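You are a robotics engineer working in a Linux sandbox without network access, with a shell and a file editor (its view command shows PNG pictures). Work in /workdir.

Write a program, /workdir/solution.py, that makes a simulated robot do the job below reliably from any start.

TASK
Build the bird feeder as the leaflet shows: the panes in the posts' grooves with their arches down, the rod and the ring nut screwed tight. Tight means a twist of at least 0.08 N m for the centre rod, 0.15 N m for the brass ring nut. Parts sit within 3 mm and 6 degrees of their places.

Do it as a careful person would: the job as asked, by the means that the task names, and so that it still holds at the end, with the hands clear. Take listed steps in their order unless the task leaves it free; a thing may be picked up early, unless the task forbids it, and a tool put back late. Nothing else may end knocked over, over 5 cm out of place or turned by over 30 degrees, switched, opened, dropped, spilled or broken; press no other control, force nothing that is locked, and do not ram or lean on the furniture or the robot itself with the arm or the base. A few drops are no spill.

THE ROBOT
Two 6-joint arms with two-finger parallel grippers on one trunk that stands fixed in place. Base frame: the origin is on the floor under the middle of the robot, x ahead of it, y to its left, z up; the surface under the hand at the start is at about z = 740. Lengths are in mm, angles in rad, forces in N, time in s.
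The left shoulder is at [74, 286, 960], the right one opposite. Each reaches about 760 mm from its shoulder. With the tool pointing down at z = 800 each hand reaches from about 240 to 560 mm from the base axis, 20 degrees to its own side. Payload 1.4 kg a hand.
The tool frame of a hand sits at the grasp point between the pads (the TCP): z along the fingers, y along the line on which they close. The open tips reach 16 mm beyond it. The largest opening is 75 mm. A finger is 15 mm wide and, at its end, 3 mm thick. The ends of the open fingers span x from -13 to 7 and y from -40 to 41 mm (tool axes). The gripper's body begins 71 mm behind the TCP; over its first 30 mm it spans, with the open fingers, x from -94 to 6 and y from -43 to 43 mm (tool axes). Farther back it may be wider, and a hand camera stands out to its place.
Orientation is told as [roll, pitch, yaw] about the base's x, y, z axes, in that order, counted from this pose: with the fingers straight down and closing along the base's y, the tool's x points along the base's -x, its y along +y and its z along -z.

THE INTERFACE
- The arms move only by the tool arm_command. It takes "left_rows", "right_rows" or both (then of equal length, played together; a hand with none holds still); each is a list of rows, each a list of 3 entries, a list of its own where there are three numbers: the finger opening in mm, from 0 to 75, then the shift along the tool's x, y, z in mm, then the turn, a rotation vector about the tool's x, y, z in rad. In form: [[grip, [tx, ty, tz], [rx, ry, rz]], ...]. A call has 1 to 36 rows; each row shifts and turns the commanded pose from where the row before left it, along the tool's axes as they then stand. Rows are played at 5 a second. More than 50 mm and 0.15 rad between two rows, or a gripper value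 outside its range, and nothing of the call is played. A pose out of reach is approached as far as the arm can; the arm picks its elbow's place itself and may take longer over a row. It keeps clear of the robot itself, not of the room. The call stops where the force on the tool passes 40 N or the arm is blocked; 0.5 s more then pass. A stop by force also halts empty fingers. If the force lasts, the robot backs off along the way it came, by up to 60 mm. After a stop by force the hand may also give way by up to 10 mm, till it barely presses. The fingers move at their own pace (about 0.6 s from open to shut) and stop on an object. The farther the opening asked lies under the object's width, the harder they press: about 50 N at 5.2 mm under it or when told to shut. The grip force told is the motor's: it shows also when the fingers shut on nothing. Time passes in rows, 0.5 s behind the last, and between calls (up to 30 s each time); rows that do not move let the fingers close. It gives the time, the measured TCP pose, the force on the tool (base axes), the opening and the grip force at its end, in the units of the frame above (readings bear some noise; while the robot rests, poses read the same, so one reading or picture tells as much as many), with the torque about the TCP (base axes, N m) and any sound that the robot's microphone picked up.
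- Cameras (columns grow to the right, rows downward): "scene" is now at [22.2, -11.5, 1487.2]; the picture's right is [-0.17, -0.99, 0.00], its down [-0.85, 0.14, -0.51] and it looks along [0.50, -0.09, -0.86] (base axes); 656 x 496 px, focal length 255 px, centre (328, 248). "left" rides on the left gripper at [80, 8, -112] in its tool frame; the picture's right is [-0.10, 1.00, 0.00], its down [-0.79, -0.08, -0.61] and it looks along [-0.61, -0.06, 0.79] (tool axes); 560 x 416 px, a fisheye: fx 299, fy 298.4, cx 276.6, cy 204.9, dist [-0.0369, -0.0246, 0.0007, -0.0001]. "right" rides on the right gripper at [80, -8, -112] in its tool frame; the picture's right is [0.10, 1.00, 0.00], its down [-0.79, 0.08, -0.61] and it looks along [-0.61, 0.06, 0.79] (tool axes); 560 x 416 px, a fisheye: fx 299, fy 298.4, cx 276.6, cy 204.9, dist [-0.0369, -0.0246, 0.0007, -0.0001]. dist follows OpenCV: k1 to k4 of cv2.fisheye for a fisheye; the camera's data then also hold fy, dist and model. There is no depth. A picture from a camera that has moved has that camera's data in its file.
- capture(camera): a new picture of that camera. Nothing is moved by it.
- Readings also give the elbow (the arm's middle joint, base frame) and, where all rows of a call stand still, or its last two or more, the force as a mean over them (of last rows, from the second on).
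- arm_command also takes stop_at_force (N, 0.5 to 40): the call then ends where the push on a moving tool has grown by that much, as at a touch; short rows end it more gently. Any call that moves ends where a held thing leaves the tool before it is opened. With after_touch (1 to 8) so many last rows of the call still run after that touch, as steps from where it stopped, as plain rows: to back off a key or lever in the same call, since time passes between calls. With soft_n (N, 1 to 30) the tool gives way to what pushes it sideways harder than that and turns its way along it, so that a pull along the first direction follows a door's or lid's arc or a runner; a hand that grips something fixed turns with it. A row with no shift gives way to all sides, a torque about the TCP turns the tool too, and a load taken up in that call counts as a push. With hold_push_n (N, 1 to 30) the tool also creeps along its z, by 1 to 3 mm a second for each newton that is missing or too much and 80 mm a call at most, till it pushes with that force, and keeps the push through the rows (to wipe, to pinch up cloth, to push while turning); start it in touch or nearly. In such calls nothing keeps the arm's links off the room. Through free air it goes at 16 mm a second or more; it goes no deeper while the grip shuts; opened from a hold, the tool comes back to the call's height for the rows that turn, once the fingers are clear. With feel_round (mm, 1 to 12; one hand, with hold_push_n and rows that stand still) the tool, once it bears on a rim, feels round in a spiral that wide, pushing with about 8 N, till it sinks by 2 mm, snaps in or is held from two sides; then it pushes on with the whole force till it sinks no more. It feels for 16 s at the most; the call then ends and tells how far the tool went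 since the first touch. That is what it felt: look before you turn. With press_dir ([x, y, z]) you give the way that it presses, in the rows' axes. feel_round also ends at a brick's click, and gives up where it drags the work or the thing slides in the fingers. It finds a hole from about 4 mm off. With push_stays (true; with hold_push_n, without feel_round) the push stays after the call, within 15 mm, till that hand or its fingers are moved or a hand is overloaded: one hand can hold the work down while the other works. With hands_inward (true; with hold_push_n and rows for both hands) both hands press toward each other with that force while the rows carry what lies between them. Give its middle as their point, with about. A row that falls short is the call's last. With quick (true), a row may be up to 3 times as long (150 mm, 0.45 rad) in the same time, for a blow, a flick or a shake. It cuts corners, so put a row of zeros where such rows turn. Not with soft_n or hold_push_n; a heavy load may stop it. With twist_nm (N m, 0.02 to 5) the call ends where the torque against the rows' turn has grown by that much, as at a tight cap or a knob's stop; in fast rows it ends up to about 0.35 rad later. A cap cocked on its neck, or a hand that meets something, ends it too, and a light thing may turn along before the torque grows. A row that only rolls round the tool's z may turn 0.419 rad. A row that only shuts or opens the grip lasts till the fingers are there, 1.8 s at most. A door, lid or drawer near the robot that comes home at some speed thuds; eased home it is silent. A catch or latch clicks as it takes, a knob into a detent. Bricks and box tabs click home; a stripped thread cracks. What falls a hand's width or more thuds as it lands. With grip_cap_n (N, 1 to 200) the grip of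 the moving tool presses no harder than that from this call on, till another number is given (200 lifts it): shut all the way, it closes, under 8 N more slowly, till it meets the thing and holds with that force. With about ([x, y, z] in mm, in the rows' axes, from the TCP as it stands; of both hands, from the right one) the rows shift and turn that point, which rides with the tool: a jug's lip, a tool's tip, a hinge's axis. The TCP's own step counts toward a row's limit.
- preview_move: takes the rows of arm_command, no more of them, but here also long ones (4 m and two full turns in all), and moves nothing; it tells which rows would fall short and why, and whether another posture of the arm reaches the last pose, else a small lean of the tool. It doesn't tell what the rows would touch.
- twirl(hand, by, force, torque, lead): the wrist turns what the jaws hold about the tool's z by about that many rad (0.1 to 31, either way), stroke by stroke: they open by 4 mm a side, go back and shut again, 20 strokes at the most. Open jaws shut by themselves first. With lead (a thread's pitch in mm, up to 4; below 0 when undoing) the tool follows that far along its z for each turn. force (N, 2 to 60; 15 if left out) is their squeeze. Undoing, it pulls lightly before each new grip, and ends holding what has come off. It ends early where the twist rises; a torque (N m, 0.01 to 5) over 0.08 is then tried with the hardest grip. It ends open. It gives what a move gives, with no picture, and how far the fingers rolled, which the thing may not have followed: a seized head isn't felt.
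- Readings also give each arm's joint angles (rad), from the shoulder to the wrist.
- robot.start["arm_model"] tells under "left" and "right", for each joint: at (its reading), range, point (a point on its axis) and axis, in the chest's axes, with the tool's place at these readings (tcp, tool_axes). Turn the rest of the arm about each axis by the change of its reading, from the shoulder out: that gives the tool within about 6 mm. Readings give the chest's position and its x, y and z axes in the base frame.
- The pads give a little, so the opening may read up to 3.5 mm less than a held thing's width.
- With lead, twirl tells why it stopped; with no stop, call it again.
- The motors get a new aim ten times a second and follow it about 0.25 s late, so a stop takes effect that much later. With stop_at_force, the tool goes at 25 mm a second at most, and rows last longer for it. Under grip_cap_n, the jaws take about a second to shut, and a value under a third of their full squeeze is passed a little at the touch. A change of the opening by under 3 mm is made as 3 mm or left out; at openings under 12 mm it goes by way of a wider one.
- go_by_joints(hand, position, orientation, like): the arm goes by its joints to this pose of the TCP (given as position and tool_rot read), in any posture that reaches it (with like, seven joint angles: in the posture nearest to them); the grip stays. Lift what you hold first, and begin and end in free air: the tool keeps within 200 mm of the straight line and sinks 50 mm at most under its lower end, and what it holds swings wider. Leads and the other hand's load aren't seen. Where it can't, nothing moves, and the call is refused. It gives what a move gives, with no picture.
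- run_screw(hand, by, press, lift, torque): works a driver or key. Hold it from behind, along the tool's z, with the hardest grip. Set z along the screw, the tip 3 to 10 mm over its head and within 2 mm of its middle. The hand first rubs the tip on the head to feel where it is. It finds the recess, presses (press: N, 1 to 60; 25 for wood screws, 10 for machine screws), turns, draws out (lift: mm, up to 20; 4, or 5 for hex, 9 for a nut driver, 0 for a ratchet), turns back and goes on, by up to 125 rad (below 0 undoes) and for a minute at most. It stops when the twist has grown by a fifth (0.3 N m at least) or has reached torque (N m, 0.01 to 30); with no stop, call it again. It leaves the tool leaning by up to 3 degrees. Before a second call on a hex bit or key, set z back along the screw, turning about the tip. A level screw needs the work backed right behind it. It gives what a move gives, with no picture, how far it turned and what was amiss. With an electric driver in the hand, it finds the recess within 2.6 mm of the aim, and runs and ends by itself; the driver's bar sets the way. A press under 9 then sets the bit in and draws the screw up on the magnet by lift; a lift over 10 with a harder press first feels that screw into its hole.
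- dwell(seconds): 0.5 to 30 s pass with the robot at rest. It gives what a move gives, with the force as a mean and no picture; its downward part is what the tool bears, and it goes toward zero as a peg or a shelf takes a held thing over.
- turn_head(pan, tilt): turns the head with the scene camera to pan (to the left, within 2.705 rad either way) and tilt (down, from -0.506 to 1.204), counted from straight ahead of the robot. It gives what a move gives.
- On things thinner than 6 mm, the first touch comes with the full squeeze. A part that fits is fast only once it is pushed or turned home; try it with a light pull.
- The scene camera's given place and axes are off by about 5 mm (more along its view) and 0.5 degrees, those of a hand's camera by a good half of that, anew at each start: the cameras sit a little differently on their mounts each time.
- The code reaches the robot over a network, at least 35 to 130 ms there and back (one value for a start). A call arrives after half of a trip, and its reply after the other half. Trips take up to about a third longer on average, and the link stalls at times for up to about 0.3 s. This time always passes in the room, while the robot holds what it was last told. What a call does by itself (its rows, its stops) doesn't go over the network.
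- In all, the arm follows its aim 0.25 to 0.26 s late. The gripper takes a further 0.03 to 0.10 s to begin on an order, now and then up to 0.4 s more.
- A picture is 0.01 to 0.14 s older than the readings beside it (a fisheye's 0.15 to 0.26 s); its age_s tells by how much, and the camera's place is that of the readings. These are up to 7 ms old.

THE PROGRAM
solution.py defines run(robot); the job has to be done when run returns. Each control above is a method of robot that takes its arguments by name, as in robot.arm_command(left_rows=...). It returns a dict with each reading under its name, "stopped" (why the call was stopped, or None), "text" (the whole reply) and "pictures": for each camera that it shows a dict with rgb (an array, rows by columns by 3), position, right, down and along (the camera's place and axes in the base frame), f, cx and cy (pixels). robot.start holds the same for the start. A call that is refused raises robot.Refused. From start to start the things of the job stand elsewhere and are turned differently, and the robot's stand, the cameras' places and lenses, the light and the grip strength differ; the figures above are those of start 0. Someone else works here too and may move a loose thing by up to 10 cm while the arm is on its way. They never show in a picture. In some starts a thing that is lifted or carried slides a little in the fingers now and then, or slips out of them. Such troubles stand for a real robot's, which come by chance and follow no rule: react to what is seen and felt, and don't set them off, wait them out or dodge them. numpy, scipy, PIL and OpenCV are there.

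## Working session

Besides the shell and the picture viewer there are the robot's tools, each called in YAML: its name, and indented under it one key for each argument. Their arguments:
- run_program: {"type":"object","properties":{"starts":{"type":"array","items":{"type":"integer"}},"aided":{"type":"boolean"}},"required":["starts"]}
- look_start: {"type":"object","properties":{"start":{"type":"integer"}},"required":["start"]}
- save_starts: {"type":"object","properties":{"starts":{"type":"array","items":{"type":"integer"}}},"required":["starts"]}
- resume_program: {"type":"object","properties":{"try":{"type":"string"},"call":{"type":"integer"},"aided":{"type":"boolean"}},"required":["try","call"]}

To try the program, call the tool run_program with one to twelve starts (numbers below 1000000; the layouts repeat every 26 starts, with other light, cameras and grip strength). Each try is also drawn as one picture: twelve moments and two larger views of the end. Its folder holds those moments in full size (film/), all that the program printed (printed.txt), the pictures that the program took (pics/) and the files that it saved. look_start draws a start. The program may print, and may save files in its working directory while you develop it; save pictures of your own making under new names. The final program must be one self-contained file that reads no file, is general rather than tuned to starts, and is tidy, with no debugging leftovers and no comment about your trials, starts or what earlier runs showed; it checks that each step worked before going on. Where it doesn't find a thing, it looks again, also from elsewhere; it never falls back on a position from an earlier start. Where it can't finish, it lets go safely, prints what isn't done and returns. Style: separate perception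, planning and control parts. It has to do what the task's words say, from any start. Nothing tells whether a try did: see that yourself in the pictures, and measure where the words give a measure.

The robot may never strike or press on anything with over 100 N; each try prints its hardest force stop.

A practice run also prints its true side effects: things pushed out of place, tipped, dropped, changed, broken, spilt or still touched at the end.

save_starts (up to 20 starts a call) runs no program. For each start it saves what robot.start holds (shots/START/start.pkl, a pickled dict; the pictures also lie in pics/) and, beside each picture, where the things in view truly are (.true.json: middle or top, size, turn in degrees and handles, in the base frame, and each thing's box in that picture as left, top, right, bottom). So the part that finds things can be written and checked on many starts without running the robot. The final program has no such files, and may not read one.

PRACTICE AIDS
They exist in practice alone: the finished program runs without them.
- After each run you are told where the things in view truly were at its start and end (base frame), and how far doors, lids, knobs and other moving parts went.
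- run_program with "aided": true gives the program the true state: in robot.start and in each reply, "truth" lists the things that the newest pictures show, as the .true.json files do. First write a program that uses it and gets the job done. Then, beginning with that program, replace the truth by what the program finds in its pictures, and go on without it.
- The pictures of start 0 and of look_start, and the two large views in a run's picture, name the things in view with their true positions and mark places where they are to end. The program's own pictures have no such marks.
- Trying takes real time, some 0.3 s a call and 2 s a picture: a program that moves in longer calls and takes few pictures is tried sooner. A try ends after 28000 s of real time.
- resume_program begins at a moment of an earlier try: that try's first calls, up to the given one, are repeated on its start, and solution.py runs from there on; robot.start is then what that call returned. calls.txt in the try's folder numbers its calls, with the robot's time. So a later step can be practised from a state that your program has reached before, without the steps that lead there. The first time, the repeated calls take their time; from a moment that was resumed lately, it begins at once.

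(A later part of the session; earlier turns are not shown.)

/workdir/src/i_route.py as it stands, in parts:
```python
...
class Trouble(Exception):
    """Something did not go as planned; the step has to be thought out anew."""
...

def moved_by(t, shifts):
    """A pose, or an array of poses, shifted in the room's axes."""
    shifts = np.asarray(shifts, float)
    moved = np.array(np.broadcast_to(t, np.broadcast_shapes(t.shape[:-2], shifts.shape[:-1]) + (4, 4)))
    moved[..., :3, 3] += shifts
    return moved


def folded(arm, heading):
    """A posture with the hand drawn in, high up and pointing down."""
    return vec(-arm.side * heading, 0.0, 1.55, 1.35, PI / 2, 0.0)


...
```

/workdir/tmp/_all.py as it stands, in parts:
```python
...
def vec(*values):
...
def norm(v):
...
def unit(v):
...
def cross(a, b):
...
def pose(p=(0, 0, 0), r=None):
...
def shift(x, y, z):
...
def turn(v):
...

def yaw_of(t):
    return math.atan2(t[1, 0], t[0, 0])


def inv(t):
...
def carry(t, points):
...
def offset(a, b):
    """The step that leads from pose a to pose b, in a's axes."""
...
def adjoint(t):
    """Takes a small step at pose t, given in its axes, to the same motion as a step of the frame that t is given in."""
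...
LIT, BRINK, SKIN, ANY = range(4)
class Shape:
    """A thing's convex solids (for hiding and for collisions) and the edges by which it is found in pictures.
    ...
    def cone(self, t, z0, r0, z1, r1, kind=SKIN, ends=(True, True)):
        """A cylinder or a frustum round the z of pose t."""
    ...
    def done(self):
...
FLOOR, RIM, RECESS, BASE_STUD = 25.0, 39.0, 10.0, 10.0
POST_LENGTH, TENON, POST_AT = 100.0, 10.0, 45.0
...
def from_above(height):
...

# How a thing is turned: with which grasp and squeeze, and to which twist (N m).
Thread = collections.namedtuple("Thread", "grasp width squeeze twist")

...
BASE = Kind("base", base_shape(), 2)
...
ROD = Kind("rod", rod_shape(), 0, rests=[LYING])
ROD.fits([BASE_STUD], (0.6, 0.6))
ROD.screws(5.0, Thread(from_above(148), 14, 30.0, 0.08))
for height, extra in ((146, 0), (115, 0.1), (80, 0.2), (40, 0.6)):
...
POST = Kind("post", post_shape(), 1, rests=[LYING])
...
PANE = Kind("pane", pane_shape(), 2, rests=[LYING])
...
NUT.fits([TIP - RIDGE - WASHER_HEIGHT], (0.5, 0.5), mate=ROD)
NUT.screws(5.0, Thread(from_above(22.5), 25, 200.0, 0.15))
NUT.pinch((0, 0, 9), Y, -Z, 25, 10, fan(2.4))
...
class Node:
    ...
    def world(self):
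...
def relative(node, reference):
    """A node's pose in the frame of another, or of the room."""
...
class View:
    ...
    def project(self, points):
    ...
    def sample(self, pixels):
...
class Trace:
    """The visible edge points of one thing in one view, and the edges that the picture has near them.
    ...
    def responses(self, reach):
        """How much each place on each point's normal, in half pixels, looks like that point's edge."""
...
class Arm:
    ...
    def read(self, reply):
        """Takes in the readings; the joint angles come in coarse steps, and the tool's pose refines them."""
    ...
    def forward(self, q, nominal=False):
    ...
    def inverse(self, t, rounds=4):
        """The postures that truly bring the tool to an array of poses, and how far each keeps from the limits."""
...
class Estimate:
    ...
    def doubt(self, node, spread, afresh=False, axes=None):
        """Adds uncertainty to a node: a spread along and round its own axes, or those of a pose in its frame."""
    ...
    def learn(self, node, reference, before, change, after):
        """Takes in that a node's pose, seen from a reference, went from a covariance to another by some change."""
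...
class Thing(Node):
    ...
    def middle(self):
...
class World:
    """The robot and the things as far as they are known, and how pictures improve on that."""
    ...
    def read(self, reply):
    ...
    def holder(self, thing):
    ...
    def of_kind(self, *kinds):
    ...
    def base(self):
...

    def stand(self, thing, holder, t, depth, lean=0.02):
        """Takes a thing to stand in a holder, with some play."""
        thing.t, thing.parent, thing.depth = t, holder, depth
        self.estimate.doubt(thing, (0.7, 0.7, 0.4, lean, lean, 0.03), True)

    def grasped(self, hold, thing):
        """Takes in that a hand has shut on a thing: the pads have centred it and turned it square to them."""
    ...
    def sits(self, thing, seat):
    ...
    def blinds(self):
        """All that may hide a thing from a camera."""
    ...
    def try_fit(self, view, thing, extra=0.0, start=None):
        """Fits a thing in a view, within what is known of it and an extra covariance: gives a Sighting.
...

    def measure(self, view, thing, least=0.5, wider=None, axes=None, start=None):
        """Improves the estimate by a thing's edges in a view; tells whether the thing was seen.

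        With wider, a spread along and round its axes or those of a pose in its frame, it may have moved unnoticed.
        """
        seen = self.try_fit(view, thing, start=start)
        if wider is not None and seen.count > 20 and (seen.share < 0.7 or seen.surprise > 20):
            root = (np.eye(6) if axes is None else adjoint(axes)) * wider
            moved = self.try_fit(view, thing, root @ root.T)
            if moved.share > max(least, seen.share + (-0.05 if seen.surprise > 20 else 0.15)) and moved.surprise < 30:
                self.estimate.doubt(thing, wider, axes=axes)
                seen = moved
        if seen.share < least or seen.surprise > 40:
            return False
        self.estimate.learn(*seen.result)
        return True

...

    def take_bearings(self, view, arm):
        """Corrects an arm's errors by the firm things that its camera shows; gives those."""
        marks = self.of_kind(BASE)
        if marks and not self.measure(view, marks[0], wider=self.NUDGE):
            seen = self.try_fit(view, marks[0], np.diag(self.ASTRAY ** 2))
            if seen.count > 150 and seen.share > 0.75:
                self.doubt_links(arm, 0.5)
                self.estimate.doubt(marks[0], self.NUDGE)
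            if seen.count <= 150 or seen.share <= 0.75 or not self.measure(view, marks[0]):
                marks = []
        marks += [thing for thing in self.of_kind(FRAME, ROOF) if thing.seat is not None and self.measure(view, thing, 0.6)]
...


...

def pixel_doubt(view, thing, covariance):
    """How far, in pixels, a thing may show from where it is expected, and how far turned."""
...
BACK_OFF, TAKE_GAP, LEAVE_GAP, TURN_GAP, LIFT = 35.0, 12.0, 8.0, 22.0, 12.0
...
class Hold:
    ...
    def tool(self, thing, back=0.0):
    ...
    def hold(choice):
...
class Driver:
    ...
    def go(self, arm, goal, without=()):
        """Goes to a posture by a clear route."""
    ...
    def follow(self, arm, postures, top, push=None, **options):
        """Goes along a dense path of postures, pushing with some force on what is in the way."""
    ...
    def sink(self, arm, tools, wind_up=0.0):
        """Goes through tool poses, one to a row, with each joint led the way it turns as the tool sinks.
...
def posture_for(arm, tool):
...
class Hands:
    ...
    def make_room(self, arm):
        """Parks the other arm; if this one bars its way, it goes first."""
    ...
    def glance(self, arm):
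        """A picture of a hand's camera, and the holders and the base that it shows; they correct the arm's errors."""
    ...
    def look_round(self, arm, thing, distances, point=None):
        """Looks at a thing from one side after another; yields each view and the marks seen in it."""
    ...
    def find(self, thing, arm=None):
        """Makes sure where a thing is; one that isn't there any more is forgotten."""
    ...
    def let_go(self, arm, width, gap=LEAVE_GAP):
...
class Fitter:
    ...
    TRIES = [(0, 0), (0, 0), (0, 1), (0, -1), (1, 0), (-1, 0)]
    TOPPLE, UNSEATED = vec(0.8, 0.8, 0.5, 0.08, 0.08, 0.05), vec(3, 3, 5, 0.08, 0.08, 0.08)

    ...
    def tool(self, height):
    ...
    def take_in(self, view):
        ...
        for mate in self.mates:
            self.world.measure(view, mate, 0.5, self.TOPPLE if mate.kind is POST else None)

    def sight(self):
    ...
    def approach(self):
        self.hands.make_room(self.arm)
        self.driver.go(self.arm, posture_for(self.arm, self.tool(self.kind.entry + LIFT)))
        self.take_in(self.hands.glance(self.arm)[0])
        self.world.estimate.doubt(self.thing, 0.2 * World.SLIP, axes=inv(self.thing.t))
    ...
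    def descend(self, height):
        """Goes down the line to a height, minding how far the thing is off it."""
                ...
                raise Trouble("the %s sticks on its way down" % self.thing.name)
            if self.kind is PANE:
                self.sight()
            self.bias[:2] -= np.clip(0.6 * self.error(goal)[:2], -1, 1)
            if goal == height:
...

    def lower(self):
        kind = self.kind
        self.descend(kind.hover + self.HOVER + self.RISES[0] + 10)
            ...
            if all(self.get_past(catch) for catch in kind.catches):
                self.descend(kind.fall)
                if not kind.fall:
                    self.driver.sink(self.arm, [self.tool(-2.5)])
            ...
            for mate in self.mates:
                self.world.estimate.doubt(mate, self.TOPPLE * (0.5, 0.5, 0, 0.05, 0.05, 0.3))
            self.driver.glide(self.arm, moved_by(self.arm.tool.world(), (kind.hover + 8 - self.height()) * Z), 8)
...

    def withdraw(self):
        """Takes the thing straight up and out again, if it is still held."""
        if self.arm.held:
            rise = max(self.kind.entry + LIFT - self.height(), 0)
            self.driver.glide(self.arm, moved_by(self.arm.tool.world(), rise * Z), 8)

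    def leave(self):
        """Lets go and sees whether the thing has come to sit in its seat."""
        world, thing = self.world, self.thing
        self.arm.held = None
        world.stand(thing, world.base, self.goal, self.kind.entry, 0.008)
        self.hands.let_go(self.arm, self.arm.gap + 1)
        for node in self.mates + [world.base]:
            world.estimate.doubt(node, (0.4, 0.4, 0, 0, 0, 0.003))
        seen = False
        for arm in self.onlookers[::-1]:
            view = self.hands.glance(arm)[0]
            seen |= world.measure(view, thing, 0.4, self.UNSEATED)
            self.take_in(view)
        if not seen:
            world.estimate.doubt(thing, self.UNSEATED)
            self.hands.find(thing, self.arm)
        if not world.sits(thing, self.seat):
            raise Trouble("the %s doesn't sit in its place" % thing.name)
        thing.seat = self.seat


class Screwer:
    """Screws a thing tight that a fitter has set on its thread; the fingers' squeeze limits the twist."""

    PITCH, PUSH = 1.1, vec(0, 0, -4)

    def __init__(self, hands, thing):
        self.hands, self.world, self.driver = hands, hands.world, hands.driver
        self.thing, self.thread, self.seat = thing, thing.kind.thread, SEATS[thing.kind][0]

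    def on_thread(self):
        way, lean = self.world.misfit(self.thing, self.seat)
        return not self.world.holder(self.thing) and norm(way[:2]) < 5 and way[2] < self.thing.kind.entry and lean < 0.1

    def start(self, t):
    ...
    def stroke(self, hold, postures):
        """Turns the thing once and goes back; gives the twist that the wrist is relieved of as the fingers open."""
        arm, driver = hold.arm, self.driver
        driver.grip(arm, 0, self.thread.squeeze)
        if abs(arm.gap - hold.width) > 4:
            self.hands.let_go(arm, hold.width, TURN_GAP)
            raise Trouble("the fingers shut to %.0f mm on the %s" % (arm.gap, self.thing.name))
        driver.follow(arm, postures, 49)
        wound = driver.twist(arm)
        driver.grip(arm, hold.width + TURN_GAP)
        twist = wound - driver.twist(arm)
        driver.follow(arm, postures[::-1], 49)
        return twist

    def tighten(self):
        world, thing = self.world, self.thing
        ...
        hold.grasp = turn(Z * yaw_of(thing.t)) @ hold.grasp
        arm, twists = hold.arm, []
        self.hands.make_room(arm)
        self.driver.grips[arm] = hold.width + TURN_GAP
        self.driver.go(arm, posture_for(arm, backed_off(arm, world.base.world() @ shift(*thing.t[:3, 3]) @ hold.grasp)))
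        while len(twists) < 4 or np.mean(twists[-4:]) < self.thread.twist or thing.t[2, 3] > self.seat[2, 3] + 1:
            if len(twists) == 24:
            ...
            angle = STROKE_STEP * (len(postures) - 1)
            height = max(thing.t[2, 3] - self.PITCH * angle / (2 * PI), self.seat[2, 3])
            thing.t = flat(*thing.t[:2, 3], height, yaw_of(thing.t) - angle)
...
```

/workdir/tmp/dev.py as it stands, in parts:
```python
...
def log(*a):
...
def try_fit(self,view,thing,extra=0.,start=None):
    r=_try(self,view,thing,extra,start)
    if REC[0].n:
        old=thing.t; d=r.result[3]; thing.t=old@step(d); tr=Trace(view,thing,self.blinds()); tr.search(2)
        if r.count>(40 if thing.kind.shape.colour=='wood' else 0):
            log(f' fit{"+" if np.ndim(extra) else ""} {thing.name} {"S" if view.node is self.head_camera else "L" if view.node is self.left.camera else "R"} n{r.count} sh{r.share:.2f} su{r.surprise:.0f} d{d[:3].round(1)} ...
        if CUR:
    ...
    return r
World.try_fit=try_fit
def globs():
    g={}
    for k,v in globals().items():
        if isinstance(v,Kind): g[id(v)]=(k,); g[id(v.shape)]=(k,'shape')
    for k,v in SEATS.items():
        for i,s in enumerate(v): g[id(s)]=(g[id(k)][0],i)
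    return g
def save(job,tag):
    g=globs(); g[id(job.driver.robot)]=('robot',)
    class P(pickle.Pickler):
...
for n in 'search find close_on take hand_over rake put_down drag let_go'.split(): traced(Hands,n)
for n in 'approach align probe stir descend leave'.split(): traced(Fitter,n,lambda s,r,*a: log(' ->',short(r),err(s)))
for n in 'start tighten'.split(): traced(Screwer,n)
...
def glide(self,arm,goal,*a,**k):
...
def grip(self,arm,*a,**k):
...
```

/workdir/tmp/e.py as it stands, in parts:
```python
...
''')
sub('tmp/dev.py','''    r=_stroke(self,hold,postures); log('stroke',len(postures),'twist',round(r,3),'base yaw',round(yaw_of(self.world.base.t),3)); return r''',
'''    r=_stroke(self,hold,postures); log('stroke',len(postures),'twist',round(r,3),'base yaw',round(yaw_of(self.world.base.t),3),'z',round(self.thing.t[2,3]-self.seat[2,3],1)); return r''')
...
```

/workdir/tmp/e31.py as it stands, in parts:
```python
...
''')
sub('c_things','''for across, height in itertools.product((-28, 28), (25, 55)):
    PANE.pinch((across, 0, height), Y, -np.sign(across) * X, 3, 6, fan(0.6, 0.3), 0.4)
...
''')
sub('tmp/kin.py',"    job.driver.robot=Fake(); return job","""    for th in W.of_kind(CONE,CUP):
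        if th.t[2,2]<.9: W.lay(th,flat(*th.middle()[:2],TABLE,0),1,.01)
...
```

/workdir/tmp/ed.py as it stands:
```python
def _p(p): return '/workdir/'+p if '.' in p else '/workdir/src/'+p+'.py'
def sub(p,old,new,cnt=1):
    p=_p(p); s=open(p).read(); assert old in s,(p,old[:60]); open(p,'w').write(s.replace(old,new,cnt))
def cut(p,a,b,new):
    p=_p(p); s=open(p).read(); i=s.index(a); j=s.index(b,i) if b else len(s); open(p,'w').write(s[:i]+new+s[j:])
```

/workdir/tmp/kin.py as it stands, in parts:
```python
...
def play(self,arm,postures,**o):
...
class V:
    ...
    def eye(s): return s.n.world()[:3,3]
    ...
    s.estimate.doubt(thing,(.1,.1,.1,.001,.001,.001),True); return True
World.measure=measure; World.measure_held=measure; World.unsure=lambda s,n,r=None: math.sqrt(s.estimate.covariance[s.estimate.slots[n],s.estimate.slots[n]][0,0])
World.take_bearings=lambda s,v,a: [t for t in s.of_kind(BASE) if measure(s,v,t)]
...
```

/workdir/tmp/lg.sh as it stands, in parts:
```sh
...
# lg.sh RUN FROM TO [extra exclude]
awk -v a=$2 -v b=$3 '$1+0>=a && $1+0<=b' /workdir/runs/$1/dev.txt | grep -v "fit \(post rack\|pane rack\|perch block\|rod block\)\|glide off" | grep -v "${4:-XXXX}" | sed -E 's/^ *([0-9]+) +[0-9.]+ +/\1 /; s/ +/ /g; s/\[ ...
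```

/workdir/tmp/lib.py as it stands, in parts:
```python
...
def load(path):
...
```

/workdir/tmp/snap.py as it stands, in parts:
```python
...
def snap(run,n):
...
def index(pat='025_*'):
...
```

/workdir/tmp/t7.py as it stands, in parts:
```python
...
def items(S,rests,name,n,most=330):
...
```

View /workdir/tmp/o.png

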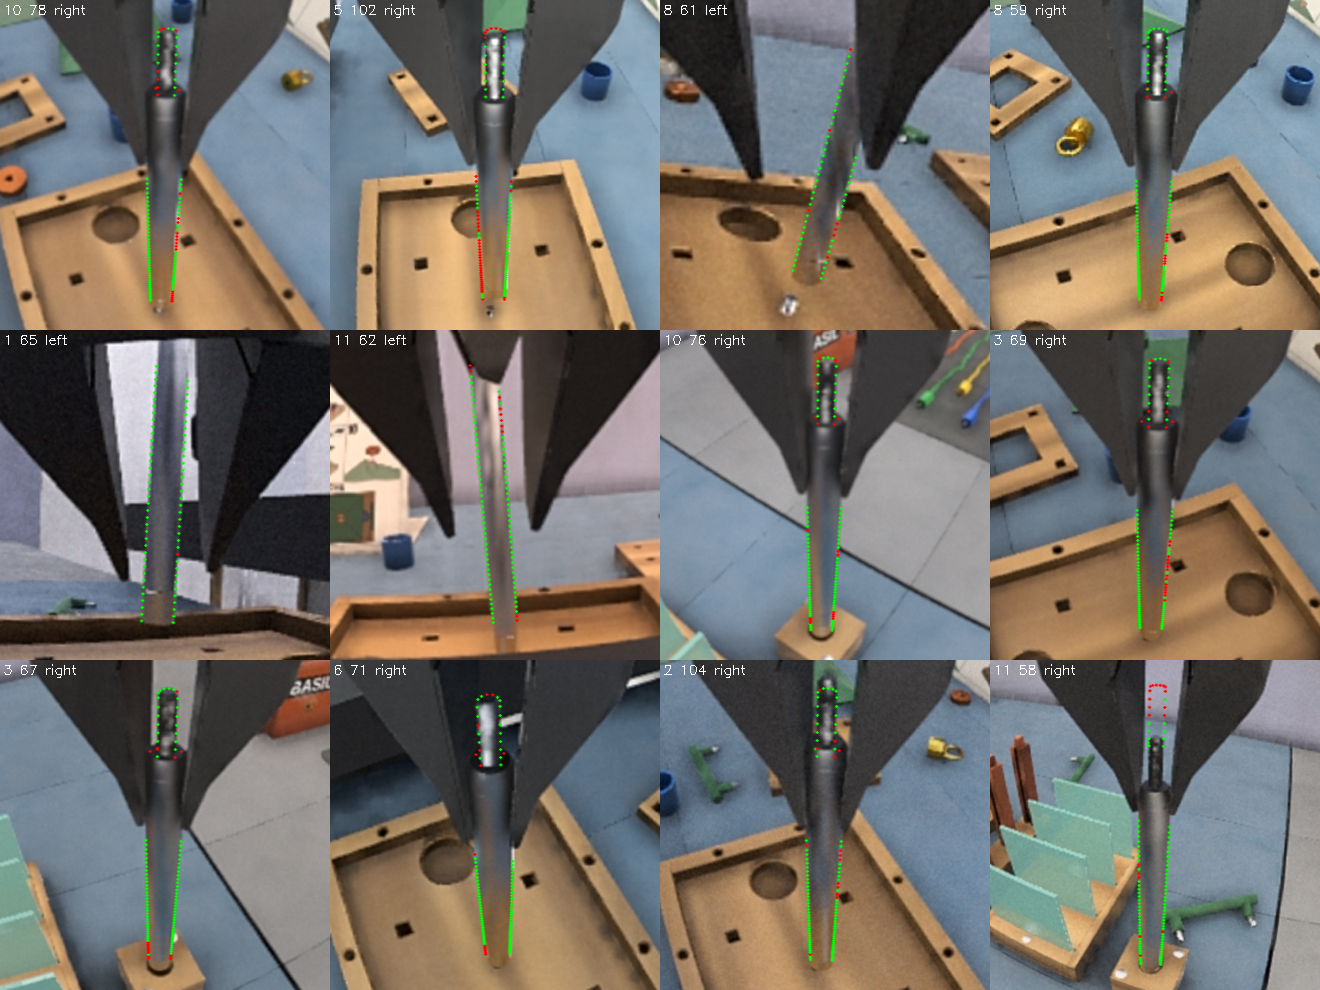

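```bash
cd /workdir/tmp; cat > q1.py <<'E'
from snap import *
import random
random.seed(int(sys.argv[1])); rows=[r for r in index() if r[5]=='held' and {'check_held','approach','post_witness','sight'}&set(r[6:])]
by=collections.defaultdict(list)
for r in rows: by[r[4]].append(r)
out=[]
for name,rs in by.items():
  for run,n,cam,i,name,state,*who in random.sample(rs,min(len(rs),30 if name in ('rod','post','pane','perch') else 12)):
    if run.endswith('t11') and name=='rod' and n<80: continue
    W,v=snap(run,n); th=W.things[i]; arm=W.holder(th); t0=th.t.copy()
    g=unit(arm.tool.world()[:3,:3].T@-Z*(1,0,1)); base=W.try_fit(v,th); gl=np.r_[t0[:3,:3].T@g,0,0,0]*1.5
    f=lambda s:(s.count,s.share*(s.count+6),s.fair,s.surprise,norm(carry(s.t,th.shape.middle)-carry(base.t,th.shape.middle)))
    prof={}
    for s in range(-15,22,3):
        th.t=pose(g*s)@t0; prof[s]=f(W.try_fit(v,th,np.outer(gl,gl),th.t))
    out.append((run,n,name,cam==arm.name,prof))
pickle.dump(out,open(f'/tmp/q4_{sys.argv[1]}.pkl','wb'))
E
python3 q1.py 0; cat > q2.py <<'E'
import pickle,glob,numpy as np,collections
O=[r for f in glob.glob('/tmp/q4_*.pkl') for r in pickle.load(open(f,'rb'))]
scores={'h-.5n':lambda p:p[1]-.5*p[0],'h-.65n':lambda p:p[1]-.65*p[0],'share':lambda p:100*p[1]/(p[0]+6),'fair':lambda p:100*p[2],'mix':lambda p:50*p[2]+p[1]-.5*p[0]}
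for sn,sc in scores.items():
  for thr in {'fair':(10,15),'mix':(8,12,16)}.get(sn,(5,8,12)):
    st=collections.defaultdict(lambda:np.zeros(5,int))
    for run,n,name,own,P in O:
        for d in (0,6,12,15):
            null=P[-d]; alt=max((P[s] for s in P if -d+2<s<=21-d),key=sc); w=sc(alt)>sc(null)+thr and alt[1]>.5*(alt[0]+6); b=alt if w else null
            if d==0: st[name][0]+=1; st[name][1]+= w and b[4]>2
            elif P[0][0]>=25: st[name][2]+=1; st[name][3]+= b[4]<2; st[name][4]+= w and b[4]>3
    print(sn,thr,' '.join('%s %d/%d %d%%(%d)'%(k[:4],v[1],v[0],100*v[3]/v[2],v[4]) for k,v in st.items()))
E
python3 q2.py; cat /tmp/k1.txt /tmp/k2.txt | cut -c1-20,190-330
```

```text
h-.5n 5 perc 1/30 94%(3) rod 1/25 26%(10) cone 0/12 100%(0) cup 0/12 83%(3) fram 0/12 100%(0) post 0/30 77%(4) pane 0/30 78%(7) roof 0/10 100%(0) wash 0/12 100%(0) nut 0/12 97%(0)
h-.5n 8 perc 1/30 92%(3) rod 0/25 18%(3) cone 0/12 100%(0) cup 0/12 80%(3) fram 0/12 100%(0) post 0/30 67%(2) pane 0/30 71%(4) roof 0/10 100%(0) wash 0/12 100%(0) nut 0/12 97%(0)
h-.5n 12 perc 0/30 82%(3) rod 0/25 9%(1) cone 0/12 100%(0) cup 0/12 75%(2) fram 0/12 100%(0) post 0/30 55%(2) pane 0/30 47%(1) roof 0/10 100%(0) wash 0/12 91%(0) nut 0/12 94%(0)
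h-.65n 5 perc 1/30 94%(3) rod 1/25 25%(4) cone 0/12 100%(0) cup 0/12 83%(3) fram 0/12 100%(0) post 0/30 80%(4) pane 0/30 78%(6) roof 0/10 100%(0) wash 0/12 100%(0) nut 0/12 97%(0)
h-.65n 8 perc 1/30 92%(3) rod 0/25 17%(1) cone 0/12 100%(0) cup 0/12 77%(3) fram 0/12 100%(0) post 0/30 70%(2) pane 0/30 71%(3) roof 0/10 100%(0) wash 0/12 97%(0) nut 0/12 97%(0)
h-.65n 12 perc 0/30 83%(3) rod 0/25 6%(0) cone 0/12 100%(0) cup 0/12 75%(2) fram 0/12 100%(0) post 0/30 54%(2) pane 0/30 46%(1) roof 0/10 100%(0) wash 0/12 91%(0) nut 0/12 94%(0)
share 5 perc 1/30 95%(3) rod 1/25 18%(4) cone 0/12 100%(0) cup 0/12 83%(3) fram 0/12 100%(0) post 0/30 83%(4) pane 1/30 79%(5) roof 0/10 100%(0) wash 0/12 100%(0) nut 0/12 97%(0)
share 8 perc 1/30 94%(3) rod 0/25 9%(0) cone 0/12 100%(0) cup 0/12 83%(3) fram 0/12 100%(0) post 0/30 74%(2) pane 0/30 70%(4) roof 0/10 100%(0) wash 0/12 100%(0) nut 0/12 97%(0)
share 12 perc 1/30 92%(3) rod 0/25 4%(0) cone 0/12 100%(0) cup 0/12 83%(3) fram 0/12 100%(0) post 0/30 58%(2) pane 0/30 57%(2) roof 0/10 100%(0) wash 0/12 100%(0) nut 0/12 97%(0)
fair 10 perc 0/30 94%(2) rod 2/25 16%(9) cone 0/12 100%(0) cup 0/12 83%(3) fram 0/12 100%(0) post 0/30 83%(5) pane 0/30 74%(1) roof 0/10 100%(0) wash 0/12 100%(0) nut 0/12 97%(0)
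fair 15 perc 0/30 92%(2) rod 1/25 10%(2) cone 0/12 100%(0) cup 0/12 83%(2) fram 0/12 100%(0) post 0/30 68%(3) pane 0/30 70%(1) roof 0/10 100%(0) wash 0/12 100%(0) nut 0/12 97%(0)
mix 8 perc 1/30 95%(3) rod 2/25 24%(13) cone 0/12 100%(0) cup 0/12 83%(3) fram 0/12 100%(0) post 0/30 84%(4) pane 0/30 82%(4) roof 0/10 100%(0) wash 0/12 100%(0) nut 0/12 97%(0)
mix 12 perc 0/30 92%(3) rod 1/25 21%(6) cone 0/12 100%(0) cup 0/12 83%(3) fram 0/12 100%(0) post 0/30 77%(3) pane 0/30 76%(3) roof 0/10 100%(0) wash 0/12 100%(0) nut 0/12 97%(0)
mix 16 perc 0/30 92%(2) rod 0/25 17%(0) cone 0/12 100%(0) cup 0/12 80%(3) fram 0/12 100%(0) post 0/30 71%(2) pane 0/30 69%(3) roof 0/10 100%(0) wash 0/12 100%(0) nut 0/12 97%(0)
15 OK ['nut']  drag 
6 OK   framLv percRvsim 953 cpu 128
4 OK   framLv percRv97 cpu 146
3 OK   framLv cupLv m 981 cpu 132
2 OK   framLv percRvutL> | sim 1031 cpu 156
```

```bash
cd /workdir/tmp; cat > q5.py <<'E'
from snap import *
rs=[r for r in index() if r[5]=='held' and r[4]=='rod' and {'check_held','approach','post_witness'}&set(r[6:])]
def dense(bottom):
    s=Shape('steel',5)
    s.cone(pose(),0,6.85,161,6.85,ANY,(bottom,True)); s.cone(pose(),161,2.8,186,2.8,ANY,(False,True)); return s.done()
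for run,n,cam,i,name,state,*who in rs:
    W,v=snap(run,n); th=W.things[i]; arm=W.holder(th); th.shape=dense(True); t0=W.try_fit(v,th).t
    g=unit(arm.tool.world()[:3,:3].T@-Z*(1,0,1)); prof=[]
    for s in np.arange(-12,19,1.):
        th.t=pose(g*s)@t0; tr=Trace(v,th,W.blinds()); sl,slope,score=tr.responses(1)
        ax=unit(v.project(carry(th.world(),tr.points+Z))-tr.pixels); end=np.abs((ax*tr.normal).sum(1))>.6; stud=tr.points[:,2]>161.5
        prof.append((score.max(1)[end].sum(),score.max(1)[stud&~end].sum()))
    prof=np.array(prof)
    print(run[9:].rjust(2),str(n).rjust(3),'own' if cam==arm.name else 'wit',''.join('%x'%min(15,int(2*p)) for p in prof[:12,0]),''.join('%x'%min(15,int(2*p)) for p in prof[12:,0]),' ',''.join('%x'%min(15,int(p)) for p in prof[::2,1]))
E
python3 q5.py
```

```text
 1  61 own 655679aabcff ffedcbba45777766665   99bcbcccccbcbbba
 1  63 own 44445556679c dc9999999aaaa9aabcc   89abbcddccccbbba
 1  65 wit 64333343347a aa6348ab96555532111   0000000000000000
10  76 own 558ddeefffef fffeeeee56777677877   aaabbbbbbaa99988
10  78 own 66899889bccb bccdccbcb999bbcccba   88aaaaaaaaa9aa99
10  80 wit 333222223344 4443345555555444444   0000000000000000
11  58 own 445555778abb aabba98899555565555   23344566899abccc
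11  60 own 444443468888 7777767787767788999   223345567899abcc
11  62 wit 332233333334 4521000000000000111   0000000000000000
11  79 own 643222232222 2235546777777765788   4567789abaaa9998
11  81 wit 433322333568 8886444555465433333   0000000001123577
 2 102 own 676defffffff ffef666787678777766   bcbbbbbbbaaa9887
 2 104 own 55687bbcdddd dcccccc9aaaaaaaba98   abbbbbbaaaaa9988
 2 106 wit 333333223566 6654322222112222222   0000000000000000
 3  67 own 6678789abcbf feeeeefeede76778888   99bbbccccbbb9a98
 3  69 own 55779db77769 abb9bccbbbaaaabbbaa   89aa9aaaa9aa9a99
 3  71 wit 887544444578 8875333334454444433   0000000000000000
 5 100 own 55ab9789888e ffeddceeed688877777   bbcccdccccbbaa98
 5 102 own 333433334446 9babcbbbcbbbbbbbbbb   abbccdccccbcbaba
 5 104 wit 333333333344 4543333344444333333   0000000000000000
 6  69 own abcbcccabcdf ffffffff65566666666   ddddedddddccbbba
 6  71 own 897555556778 98aaaabcccbc9999878   77899bbbbbaaa999
 6  73 wit 542222222357 7752211111233445554   0000000000000000
 8  57 own 579ba89999af ffedeeed77776778876   99bbbccccbbbaa99
 8  59 own 3366578abb9b bcbccbaabccccbacccb   89bbbcbccbbbaaa9
 8  61 wit 665555434677 7775334455555545555   0000000000000000
 9  61 own 8999999acccd eedbaaa454444444444   bcccddcccbbaaa99
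 9  63 own 87545566788a aa999a9999889999878   99abcddccbba9887
 9  65 wit 643332222588 8885433112222334555   0000000000000000
```

```bash
cd /workdir/tmp; cat > e35.py <<'E'
from ed import *
cut('f_world','    def measure(self, view','    def take_bearings(','''    def rival(self, view, thing, poses):
        """Which of some other poses of a thing suits a view best: by how much better than its own, and as fitted."""
        t, sightings = thing.t, []
        for each in [t, *poses]:
            thing.t = each
            sightings.append(self.try_fit(view, thing, np.diag(self.SLACK ** 2) * 20, each))
        thing.t = t
        best = max(sightings[1:], key=worth)
        return (worth(best) - worth(sightings[0])) * (best.share > 0.5), best.t

    def measure(self, view, thing, least=0.5, wider=None, axes=None, start=None):
        """Improves the estimate by a thing's edges in a view; tells whether the thing was seen.

        With wider, a spread along and round its axes or those of a pose in its frame, it may have moved unnoticed.
        """
        seen = self.try_fit(view, thing, start=start)
        if wider is not None and seen.count > 20 and (seen.fair < 0.65 or seen.surprise > 20):
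            root = (np.eye(6) if axes is None else adjoint(axes)) * wider
            moved = self.try_fit(view, thing, root @ root.T)
            better = moved.fair > seen.fair + (-0.03 if seen.surprise > 20 else 0.2)
            if better and moved.count >= 25 and moved.share > max(least, 0.5) and moved.surprise < 30:
                self.estimate.doubt(thing, wider, axes=axes)
                seen = moved
        if seen.share < least or seen.surprise > 40:
            return False
        self.estimate.learn(*seen.result)
        return True

    def measure_held(self, view, thing):
        """Measures a thing that may have turned in the fingers, or slid down between them."""
        if self.try_fit(view, thing).fair < 0.72:
            down = unit(thing.parent.world()[2, :3] * (-1, 0, -1))
            gain, t = self.rival(view, thing, moved_by(thing.t, np.outer(range(3, 22, 3), down)))
            if gain > (16 if thing.kind is ROD else 12):
                thing.t = t
                self.estimate.doubt(thing, 0.3 * self.SLIP, axes=inv(t))
        return self.measure(view, thing, 0.4, self.SLIP, inv(thing.t))

''')
sub('f_world','''def pixel_doubt(''','''def worth(sighting):
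    """How much a fit speaks for a pose, counted in edge points."""
    return 50 * sighting.fair + sighting.share * (sighting.count + 6) - sighting.count / 2


def pixel_doubt(''')
s=open('/workdir/src/i_route.py').read(); i=s.index('def moved_by('); j=s.index('def folded('); fn=s[i:j]
sub('i_route',fn,''); sub('a_geom','def yaw_of(',fn+'def yaw_of(')
sub('f_world','''    def stand(self, thing, holder, t, depth, lean=0.02):
        """Takes a thing to stand in a holder, with some play."""
        thing.t, thing.parent, thing.depth = t, holder, depth
        self.estimate.doubt(thing, (0.7, 0.7, 0.4, lean, lean, 0.03), True)
''','''    def stand(self, thing, holder, t, depth, lean=0.02):
        """Takes a thing to stand in a holder, with some play; a post stands upright on its shoulder."""
        thing.t, thing.parent, thing.depth = t, holder, depth
        lean, twist = (0.002, 0.06) if thing.kind is POST and holder.kind is BASE else (lean, 0.03)
        self.estimate.doubt(thing, (0.7, 0.7, 0.4, lean, lean, twist), True)
''')
sub('o_fit','TOPPLE, UNSEATED = vec(0.8, 0.8, 0.5, 0.08, 0.08, 0.05), vec(3, 3, 5, 0.08, 0.08, 0.08)','JOSTLE, UNSEATED = vec(0.4, 0.4, 0, 0.001, 0.001, 0.03), vec(3, 3, 5, 0.08, 0.08, 0.08)')
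sub('o_fit',"self.world.measure(view, mate, 0.5, self.TOPPLE if mate.kind is POST else None)","self.world.measure(view, mate)")
sub('o_fit','''        self.driver.go(self.arm, posture_for(self.arm, self.tool(self.kind.entry + LIFT)))
''','''        postures, margins = self.arm.inverse([self.tool(self.kind.entry + LIFT * share) for share in (2.5, 2, 1.5, 1)])
        if margins[-1] < 0:
            raise Trouble("the seat is out of the %s arm's reach" % self.arm.name)
        self.driver.go(self.arm, postures[np.argmax(margins >= min(margins[-1], 0.04))])
''')
sub('o_fit','''            if self.kind is PANE:
                self.sight()
''','')
sub('o_fit','''    def lower(self):
''','''    def run_in_grooves(self):
        """Rocks a pane that has just entered, so that both posts take its edges, and sees halfway down that they did."""
        self.descend(POST_LENGTH - 10)
        tool, across = self.tool(POST_LENGTH - 10), self.thing.world()[:3, 1]
        self.driver.follow(self.arm, self.arm.inverse(moved_by(tool, np.outer((0, 2.2, -2.2, 1.5, -1.5, 0), across)))[0], 1.5)
        self.descend(45)
        views = [self.hands.glance(arm)[0] for arm in self.onlookers]
        for post in self.mates:
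            axis = cross(Z, unit(post.t[:3, 3] - self.goal[:3, 3])) @ post.t[:3, :3]
            leaning = [post.t @ turn(axis * angle) for angle in (0.04, 0.06, 0.08)]
            if sum(self.world.rival(view, post, leaning)[0] for view in views) > 15:
                raise Trouble("the pane pushes a post aside")

    def lower(self):
''')
sub('o_fit','''                self.descend(kind.fall)
                if not kind.fall:''','''                if kind is PANE:
                    self.run_in_grooves()
                self.descend(kind.fall)
                if not kind.fall:''')
sub('o_fit',"self.world.estimate.doubt(mate, self.TOPPLE * (0.5, 0.5, 0, 0.05, 0.05, 0.3))","self.world.estimate.doubt(mate, self.JOSTLE)")
cut('o_fit','    def withdraw(self):','class Screwer','''    def withdraw(self):
        """Takes the thing straight up and out again, if it is still held."""
        if self.arm.held:
            rise = max(self.kind.entry + LIFT - self.height(), 0)
            self.driver.glide(self.arm, moved_by(self.arm.tool.world(), rise * Z), 8)
            for mate in self.mates:
                self.world.estimate.doubt(mate, self.JOSTLE)
            if self.kind is ROD:
                self.sound()

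    def sound(self):
        """Feels for the floor beside the stud with the rod's end, as pictures hardly show how far it has slid."""
        self.bias, aside = np.zeros(6), 18 * unit((self.arm.foot - self.thing.middle()) * (1, 1, 0))
        above = moved_by(self.tool(self.height() + LIFT), aside)
        self.driver.glide(self.arm, moved_by(above, -aside), 8)
        self.driver.glide(self.arm, above, 8)
        for height in np.arange(self.height() - 4, -16, -4):
            self.driver.sink(self.arm, [moved_by(self.tool(height), aside)])
            if self.height() > height + 5:
                self.thing.t = self.thing.t @ shift(0, 0, -self.height())
                break
        self.driver.glide(self.arm, above, 8)

    def views(self):
        """Yields views of the thing: from where the cameras are, then from other sides."""
        for arm in self.onlookers[::-1]:
            yield self.hands.glance(arm)[0]
        with contextlib.suppress(Trouble):
            for view, _ in self.hands.look_round(self.arm, self.thing, [150 + self.kind.shape.radius] * 2):
                yield view

    def leave(self):
        """Lets go and sees whether the thing has come to sit in its seat."""
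        world, thing, votes = self.world, self.thing, []
        self.arm.held = None
        world.stand(thing, world.base, self.goal, self.kind.entry, 0.008)
        self.hands.let_go(self.arm, self.arm.gap + 1)
        world.estimate.doubt(world.base, (0.4, 0.4, 0, 0, 0, 0.003))
        for mate in self.mates:
            world.estimate.doubt(mate, self.JOSTLE)
        for view in self.views():
            too_high = world.rival(view, thing, moved_by(thing.t, np.outer((4, 7, 10), Z)))[0] > 15
            votes.append(-1 if too_high else int(world.measure(view, thing, 0.4)))
            self.take_in(view)
            if len(votes) >= len(self.onlookers) and sum(votes) > 0:
                break
        else:
            world.estimate.doubt(thing, self.UNSEATED)
            self.hands.find(thing, self.arm)
        if not world.sits(thing, self.seat):
            raise Trouble("the %s doesn't sit in its place" % thing.name)
        thing.seat = self.seat


''')
sub('c_things','Thread(from_above(148), 14, 30.0, 0.08)','Thread(from_above(148), 14, 0.08)')
sub('c_things','Thread(from_above(22.5), 25, 200.0, 0.15)','Thread(from_above(22.5), 25, 0.15)')
sub('c_things','''# How a thing is turned: with which grasp and squeeze, and to which twist (N m).
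Thread = collections.namedtuple("Thread", "grasp width squeeze twist")''','''# How a thing is turned: with which grasp, and to which twist (N m).
Thread = collections.namedtuple("Thread", "grasp width twist")''')
sub('o_fit','driver.grip(arm, 0, self.thread.squeeze)','driver.grip(arm, 0)')
sub('o_fit','''        """Turns the thing once and goes back; gives the twist that the wrist is relieved of as the fingers open."""''','''        """Turns the thing once and goes back; gives the twist that the wrist is relieved of as the fingers open.

        It shows both in the torque reading and in how far the wrist springs forward.
        """''')
sub('o_fit','''        wound = driver.twist(arm)
        driver.grip(arm, hold.width + TURN_GAP)
        twist = wound - driver.twist(arm)
''','''        wound, before = driver.twist(arm), arm.reading
        driver.grip(arm, hold.width + TURN_GAP)
        twist = (wound - driver.twist(arm) + offset(before, arm.reading)[5] * arm.STIFFNESS[5]) / 2
''')
cut('o_fit','        arm, twists = hold.arm, []','        self.hands.make_room(arm)\n        self.driver.grips','        arm, twists, turned = hold.arm, [], 0.0\n')
cut('o_fit','        while len(twists) < 4 or','                self.hands.let_go(arm, hold.width, TURN_GAP)\n                raise','''        while not self.tight(twists):
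            if turned > 85:
''')
sub('o_fit','''            height = max(thing.t''','''            turned += angle
            height = max(thing.t''')
sub('o_fit','''    def tighten(self):''','''    def tight(self, twists):
        """Whether the thing is down and the last strokes' twist is enough; a mean of few readings has to be higher."""
        firm = any(len(twists) >= n and np.mean(twists[-n:]) > self.thread.twist + extra for n, extra in ((3, 0.03), (7, 0.01)))
        return firm and self.thing.t[2, 3] < self.seat[2, 3] + 1

    def tighten(self):''')
sub('tmp/kin.py',"World.measure=measure;","World.rival=lambda s,v,t,p:(0,t.t)\nWorld.measure=measure;")
sub('tmp/dev.py',"probe stir descend leave'","probe stir descend run_in_grooves sound leave'")
sub('tmp/dev.py',"    if REC[0].n:\n        old","    if REC[0].n and not QUIET:\n        old")
sub('tmp/dev.py',"World.try_fit=try_fit\n","""World.try_fit=try_fit
QUIET=[]; _rival=World.rival
def rival(self,view,thing,poses):
    QUIET.append(1)
    try: r=_rival(self,view,thing,poses)
    finally: QUIET.pop()
    if r[0]>5: log(' rival',thing.name,round(r[0]),offset(thing.t,r[1]).round(2))
    return r
World.rival=rival
""")
sub('tmp/dev.py',"n{r.count} sh{r.share:.2f}","n{r.count} sh{r.share:.2f}/{r.fair:.2f}")
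E
python3 e35.py; cat > q6.py <<'E'
from snap import *
rows=collections.defaultdict(list)
for r in index():
    if r[4]=='pane' and r[5]=='held' and 'descend' in r[6:]: rows[r[0]].append(r)
for run,rs in rows.items():
    out=[]
    for _,n,cam,i,*_ in rs:
        W,v=snap(run,n); pane=W.things[i]; t=relative(pane,W.base); h=t[2,3]-FLOOR
        if not 30<h<68: continue
        g=[]
        for post in W.of_kind(POST):
            if norm((post.seat-t)[:2,3])<70:
                W.stand(post,W.base,post.seat.copy(),10); axis=cross(Z,unit((post.t-t)[:3,3]*(1,1,0)))@post.t[:3,:3]
                g.append(round(W.rival(v,post,[post.t@turn(axis*a) for a in (.04,.06,.08)])[0]))
        out.append(f'{n}{cam[0]}:{g[0]},{g[1]}')
    print(run[9:],' '.join(out),flush=True)
E
python3 q6.py; cat /tmp/kall.txt | cut -c1-20,190-330
```

```text
(no output)
```

```bash
cd /workdir/tmp; grep " pane held" /tmp/snap/025_start9/index.txt | head -8; cat /tmp/k1.txt /tmp/k2.txt | cut -c1-20,190-330; pgrep -fa kin.py
```

```text
371 right 6 pane held measure_held check_held take
373 right 6 pane held measure_held take_in approach
375 left 6 pane held measure_held take_in post_witness
377 right 6 pane held measure_held take_in sight
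378 left 6 pane held measure_held take_in sight
382 right 6 pane held measure_held take_in sight
383 left 6 pane held measure_held take_in sight
387 right 6 pane held measure_held take_in sight
15 OK ['nut']  drag 
6 OK   framLv percRvsim 953 cpu 128
4 OK   framLv percRv97 cpu 146
3 OK   framLv cupLv m 981 cpu 132
2 OK   framLv percRvutL> | sim 1031 cpu 156
8 OK   framLv drag s63 cpu 101
```

```bash
cd /workdir/tmp; sed -i "s/'descend' in r\[6:\]/'sight' in r[6:]/" q6.py; python3 q6.py
```

```text
10 477r:-14,-2 478l:-30,-14 480r:3,-8 481l:-33,-32 512r:4,-15 513l:-12,-5 515r:-2,-9 516l:-8,0 554r:-13,-12 555l:-3,0 593r:0,-19 594l:-6,-13 596r:1,0 597l:-9,-4
11 407r:-6,0 408l:0,-6 410r:4,-2 411l:0,0 447r:0,-5 448l:-1,-5 450r:2,-3 451l:1,-2 494r:-11,3 495l:2,1 497r:-13,0 498l:0,0
2 455r:-11,-8 456l:-12,0 458r:-2,5 459l:-6,0 494r:-5,0 495l:-22,0 497r:2,-9 498l:-16,0 546r:0,-1 547l:-5,-5 549r:-8,-1 550l:2,0 681r:-16,0 682l:11,0 684r:-15,4 685l:0,7
3 391r:0,1 392l:-1,-1 394r:-8,2 395l:-35,0 436r:4,-8 437l:-1,-19 439r:0,-14 440l:-8,-14 474r:-15,-4 475l:-4,0 477r:-10,-1 478l:-7,-3 511r:1,0 512l:-24,0
5 462r:0,8 463l:-5,-2 465r:-4,-4 466l:-2,-4 501r:-18,-3 502l:0,-35 504r:-17,-2 505l:0,0 539r:0,-5 540l:-7,0 542r:0,-9 543l:0,-24 584r:4,4 585l:8,-16 587r:-12,0 588l:-11,-12
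6 505r:-5,0 506l:-2,2 508r:4,-18 509l:-9,10 548r:-14,0 549l:-8,-12 551r:-8,0 552l:0,-5 590r:-12,23 591l:-5,-11 629r:0,-2 630l:1,-13 632r:-16,0 633l:-10,-16
8 382r:-1,0 383l:-10,-2 385r:-3,1 386l:-9,7 428r:0,-2 429l:-16,-20 431r:4,6 432l:-15,-15 469r:14,-9 470l:-25,-3 472r:0,-3 473l:0,-17 520r:0,1 521l:6,2 523r:-1,2 524l:6,-25
9 401r:4,14 402l:0,9 404r:10,-1 405l:0,1 441r:-3,0 442l:-1,0 444r:2,-1 445l:-9,0 503r:0,-3 504l:-3,-33 506r:0,-3 507l:-5,0 557r:0,1 558l:0,-1 560r:0,8 561l:0,81
```

```bash
cd /workdir; sed -i 's/for view in views) > 15:/for view in views) > 24:/' src/o_fit.py; for a in "5 708 722" "5 784 796" "6 702 714"; do set -- $a; awk -v a=$2 -v b=$3 '$1+0>=a && $1+0<=b' runs/025_start$1/dev.txt | grep -v "fit \(post rack\|pane rack\|perch block\|rod block\|base\|frame\)" | sed -E 's/^ *([0-9]+) +[0-9.]+ +/\1 /; s/ +/ /g; s/\[ /[/g; s/\.( |\])/\1/g' | cut -c1-110 | head -12; echo; done
```

```text
708 fit+ base L n58 sh0.69 su2 d[1.5 -0.3 0.6][3 -0 7]
708 fit perch L n82 sh0.67 su5 d[0.1 0.3 0.4][2 -5 6]
708 fit+ perch L n77 sh0.67 su0 d[0.7 0.2 -0.6][-2 -29 14]
708 -> None h -0.0 err[-0.76 0.37][3 -5 -7] bias[0.5 2 -0.5]
708 CHECKPOINT perch
708 install perch
708 bring perch ([0 83 39])
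708 find perch right
711 fit perch R n107 sh0.73 su0 d[2.3 -0.3 0.8][4 -30 -4]
711 fit perch R n107 sh0.73 su0 d[2.3 -0.3 0.8][4 -30 -4]
711 take right[55 13 22]z[-0.82 -0.57 -0.09] perch
711 close_on right[55 13 22]z[-0.82 -0.57 -0.09] perch

785 fit perch R n104 sh0.74 su1 d[0.9 -0.7 7 ][-15 -24 1]
785 fit perch R n104 sh0.74 su1 d[0.9 -0.7 7 ][-15 -24 1]
785 take right[-9 15 22]z[0.72 -0.69 -0.1 ] perch
785 close_on right[-9 15 22]z[0.72 -0.69 -0.1 ] perch
787 fit perch R n109 sh0.77 su6 d[0 0.7 -0.5][-4 -7 3]
789 glide off [-0.1 -0.7 1.3] [-1 -0 -1]
790 grip (0,200.00) right tcp[675.9 -290.3 773 ] gap0.0 F 42.3 M -0.01 -0.04 spring 0.04
790 let_go right 12.00
791 grip (20.00) right tcp[669.6 -291.1 761.1] gap20.0 F 0.0 M -0.04 0.0 spring -0.03
792 glide off [0.6 2.2 -0.8] [1 5 6]
792 TROUBLE the fingers shut to 0 mm on the perch
792 install perch

703 fit perch R n102 sh0.92 su2 d[7.6 0.2 6.3][-12 9 -5]
703 fit perch R n102 sh0.92 su2 d[7.6 0.2 6.3][-12 9 -5]
703 take right[-3 15 22]z[0 -0.99 -0.15] perch
703 close_on right[-3 15 22]z[0 -0.99 -0.15] perch
705 fit perch R n92 sh0.93 su2 d[-0 0.1 0.2][6 -4 23]
707 glide off [0.2 -0.5 0.9] [-3 -4 -3]
708 grip (0,200.00) right tcp[285.5 -335.9 766 ] gap0.0 F 41.4 M 0.02 -0.02 spring -0.01
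708 let_go right 12.00
709 grip (20.00) right tcp[285.1 -335.6 765.8] gap19.9 F 0.7 M -0.02 0.02 spring -0.02
710 glide off [-0.1 -1 1.3] [1 -2 0]
710 TROUBLE the fingers shut to 0 mm on the perch
710 install perch
```

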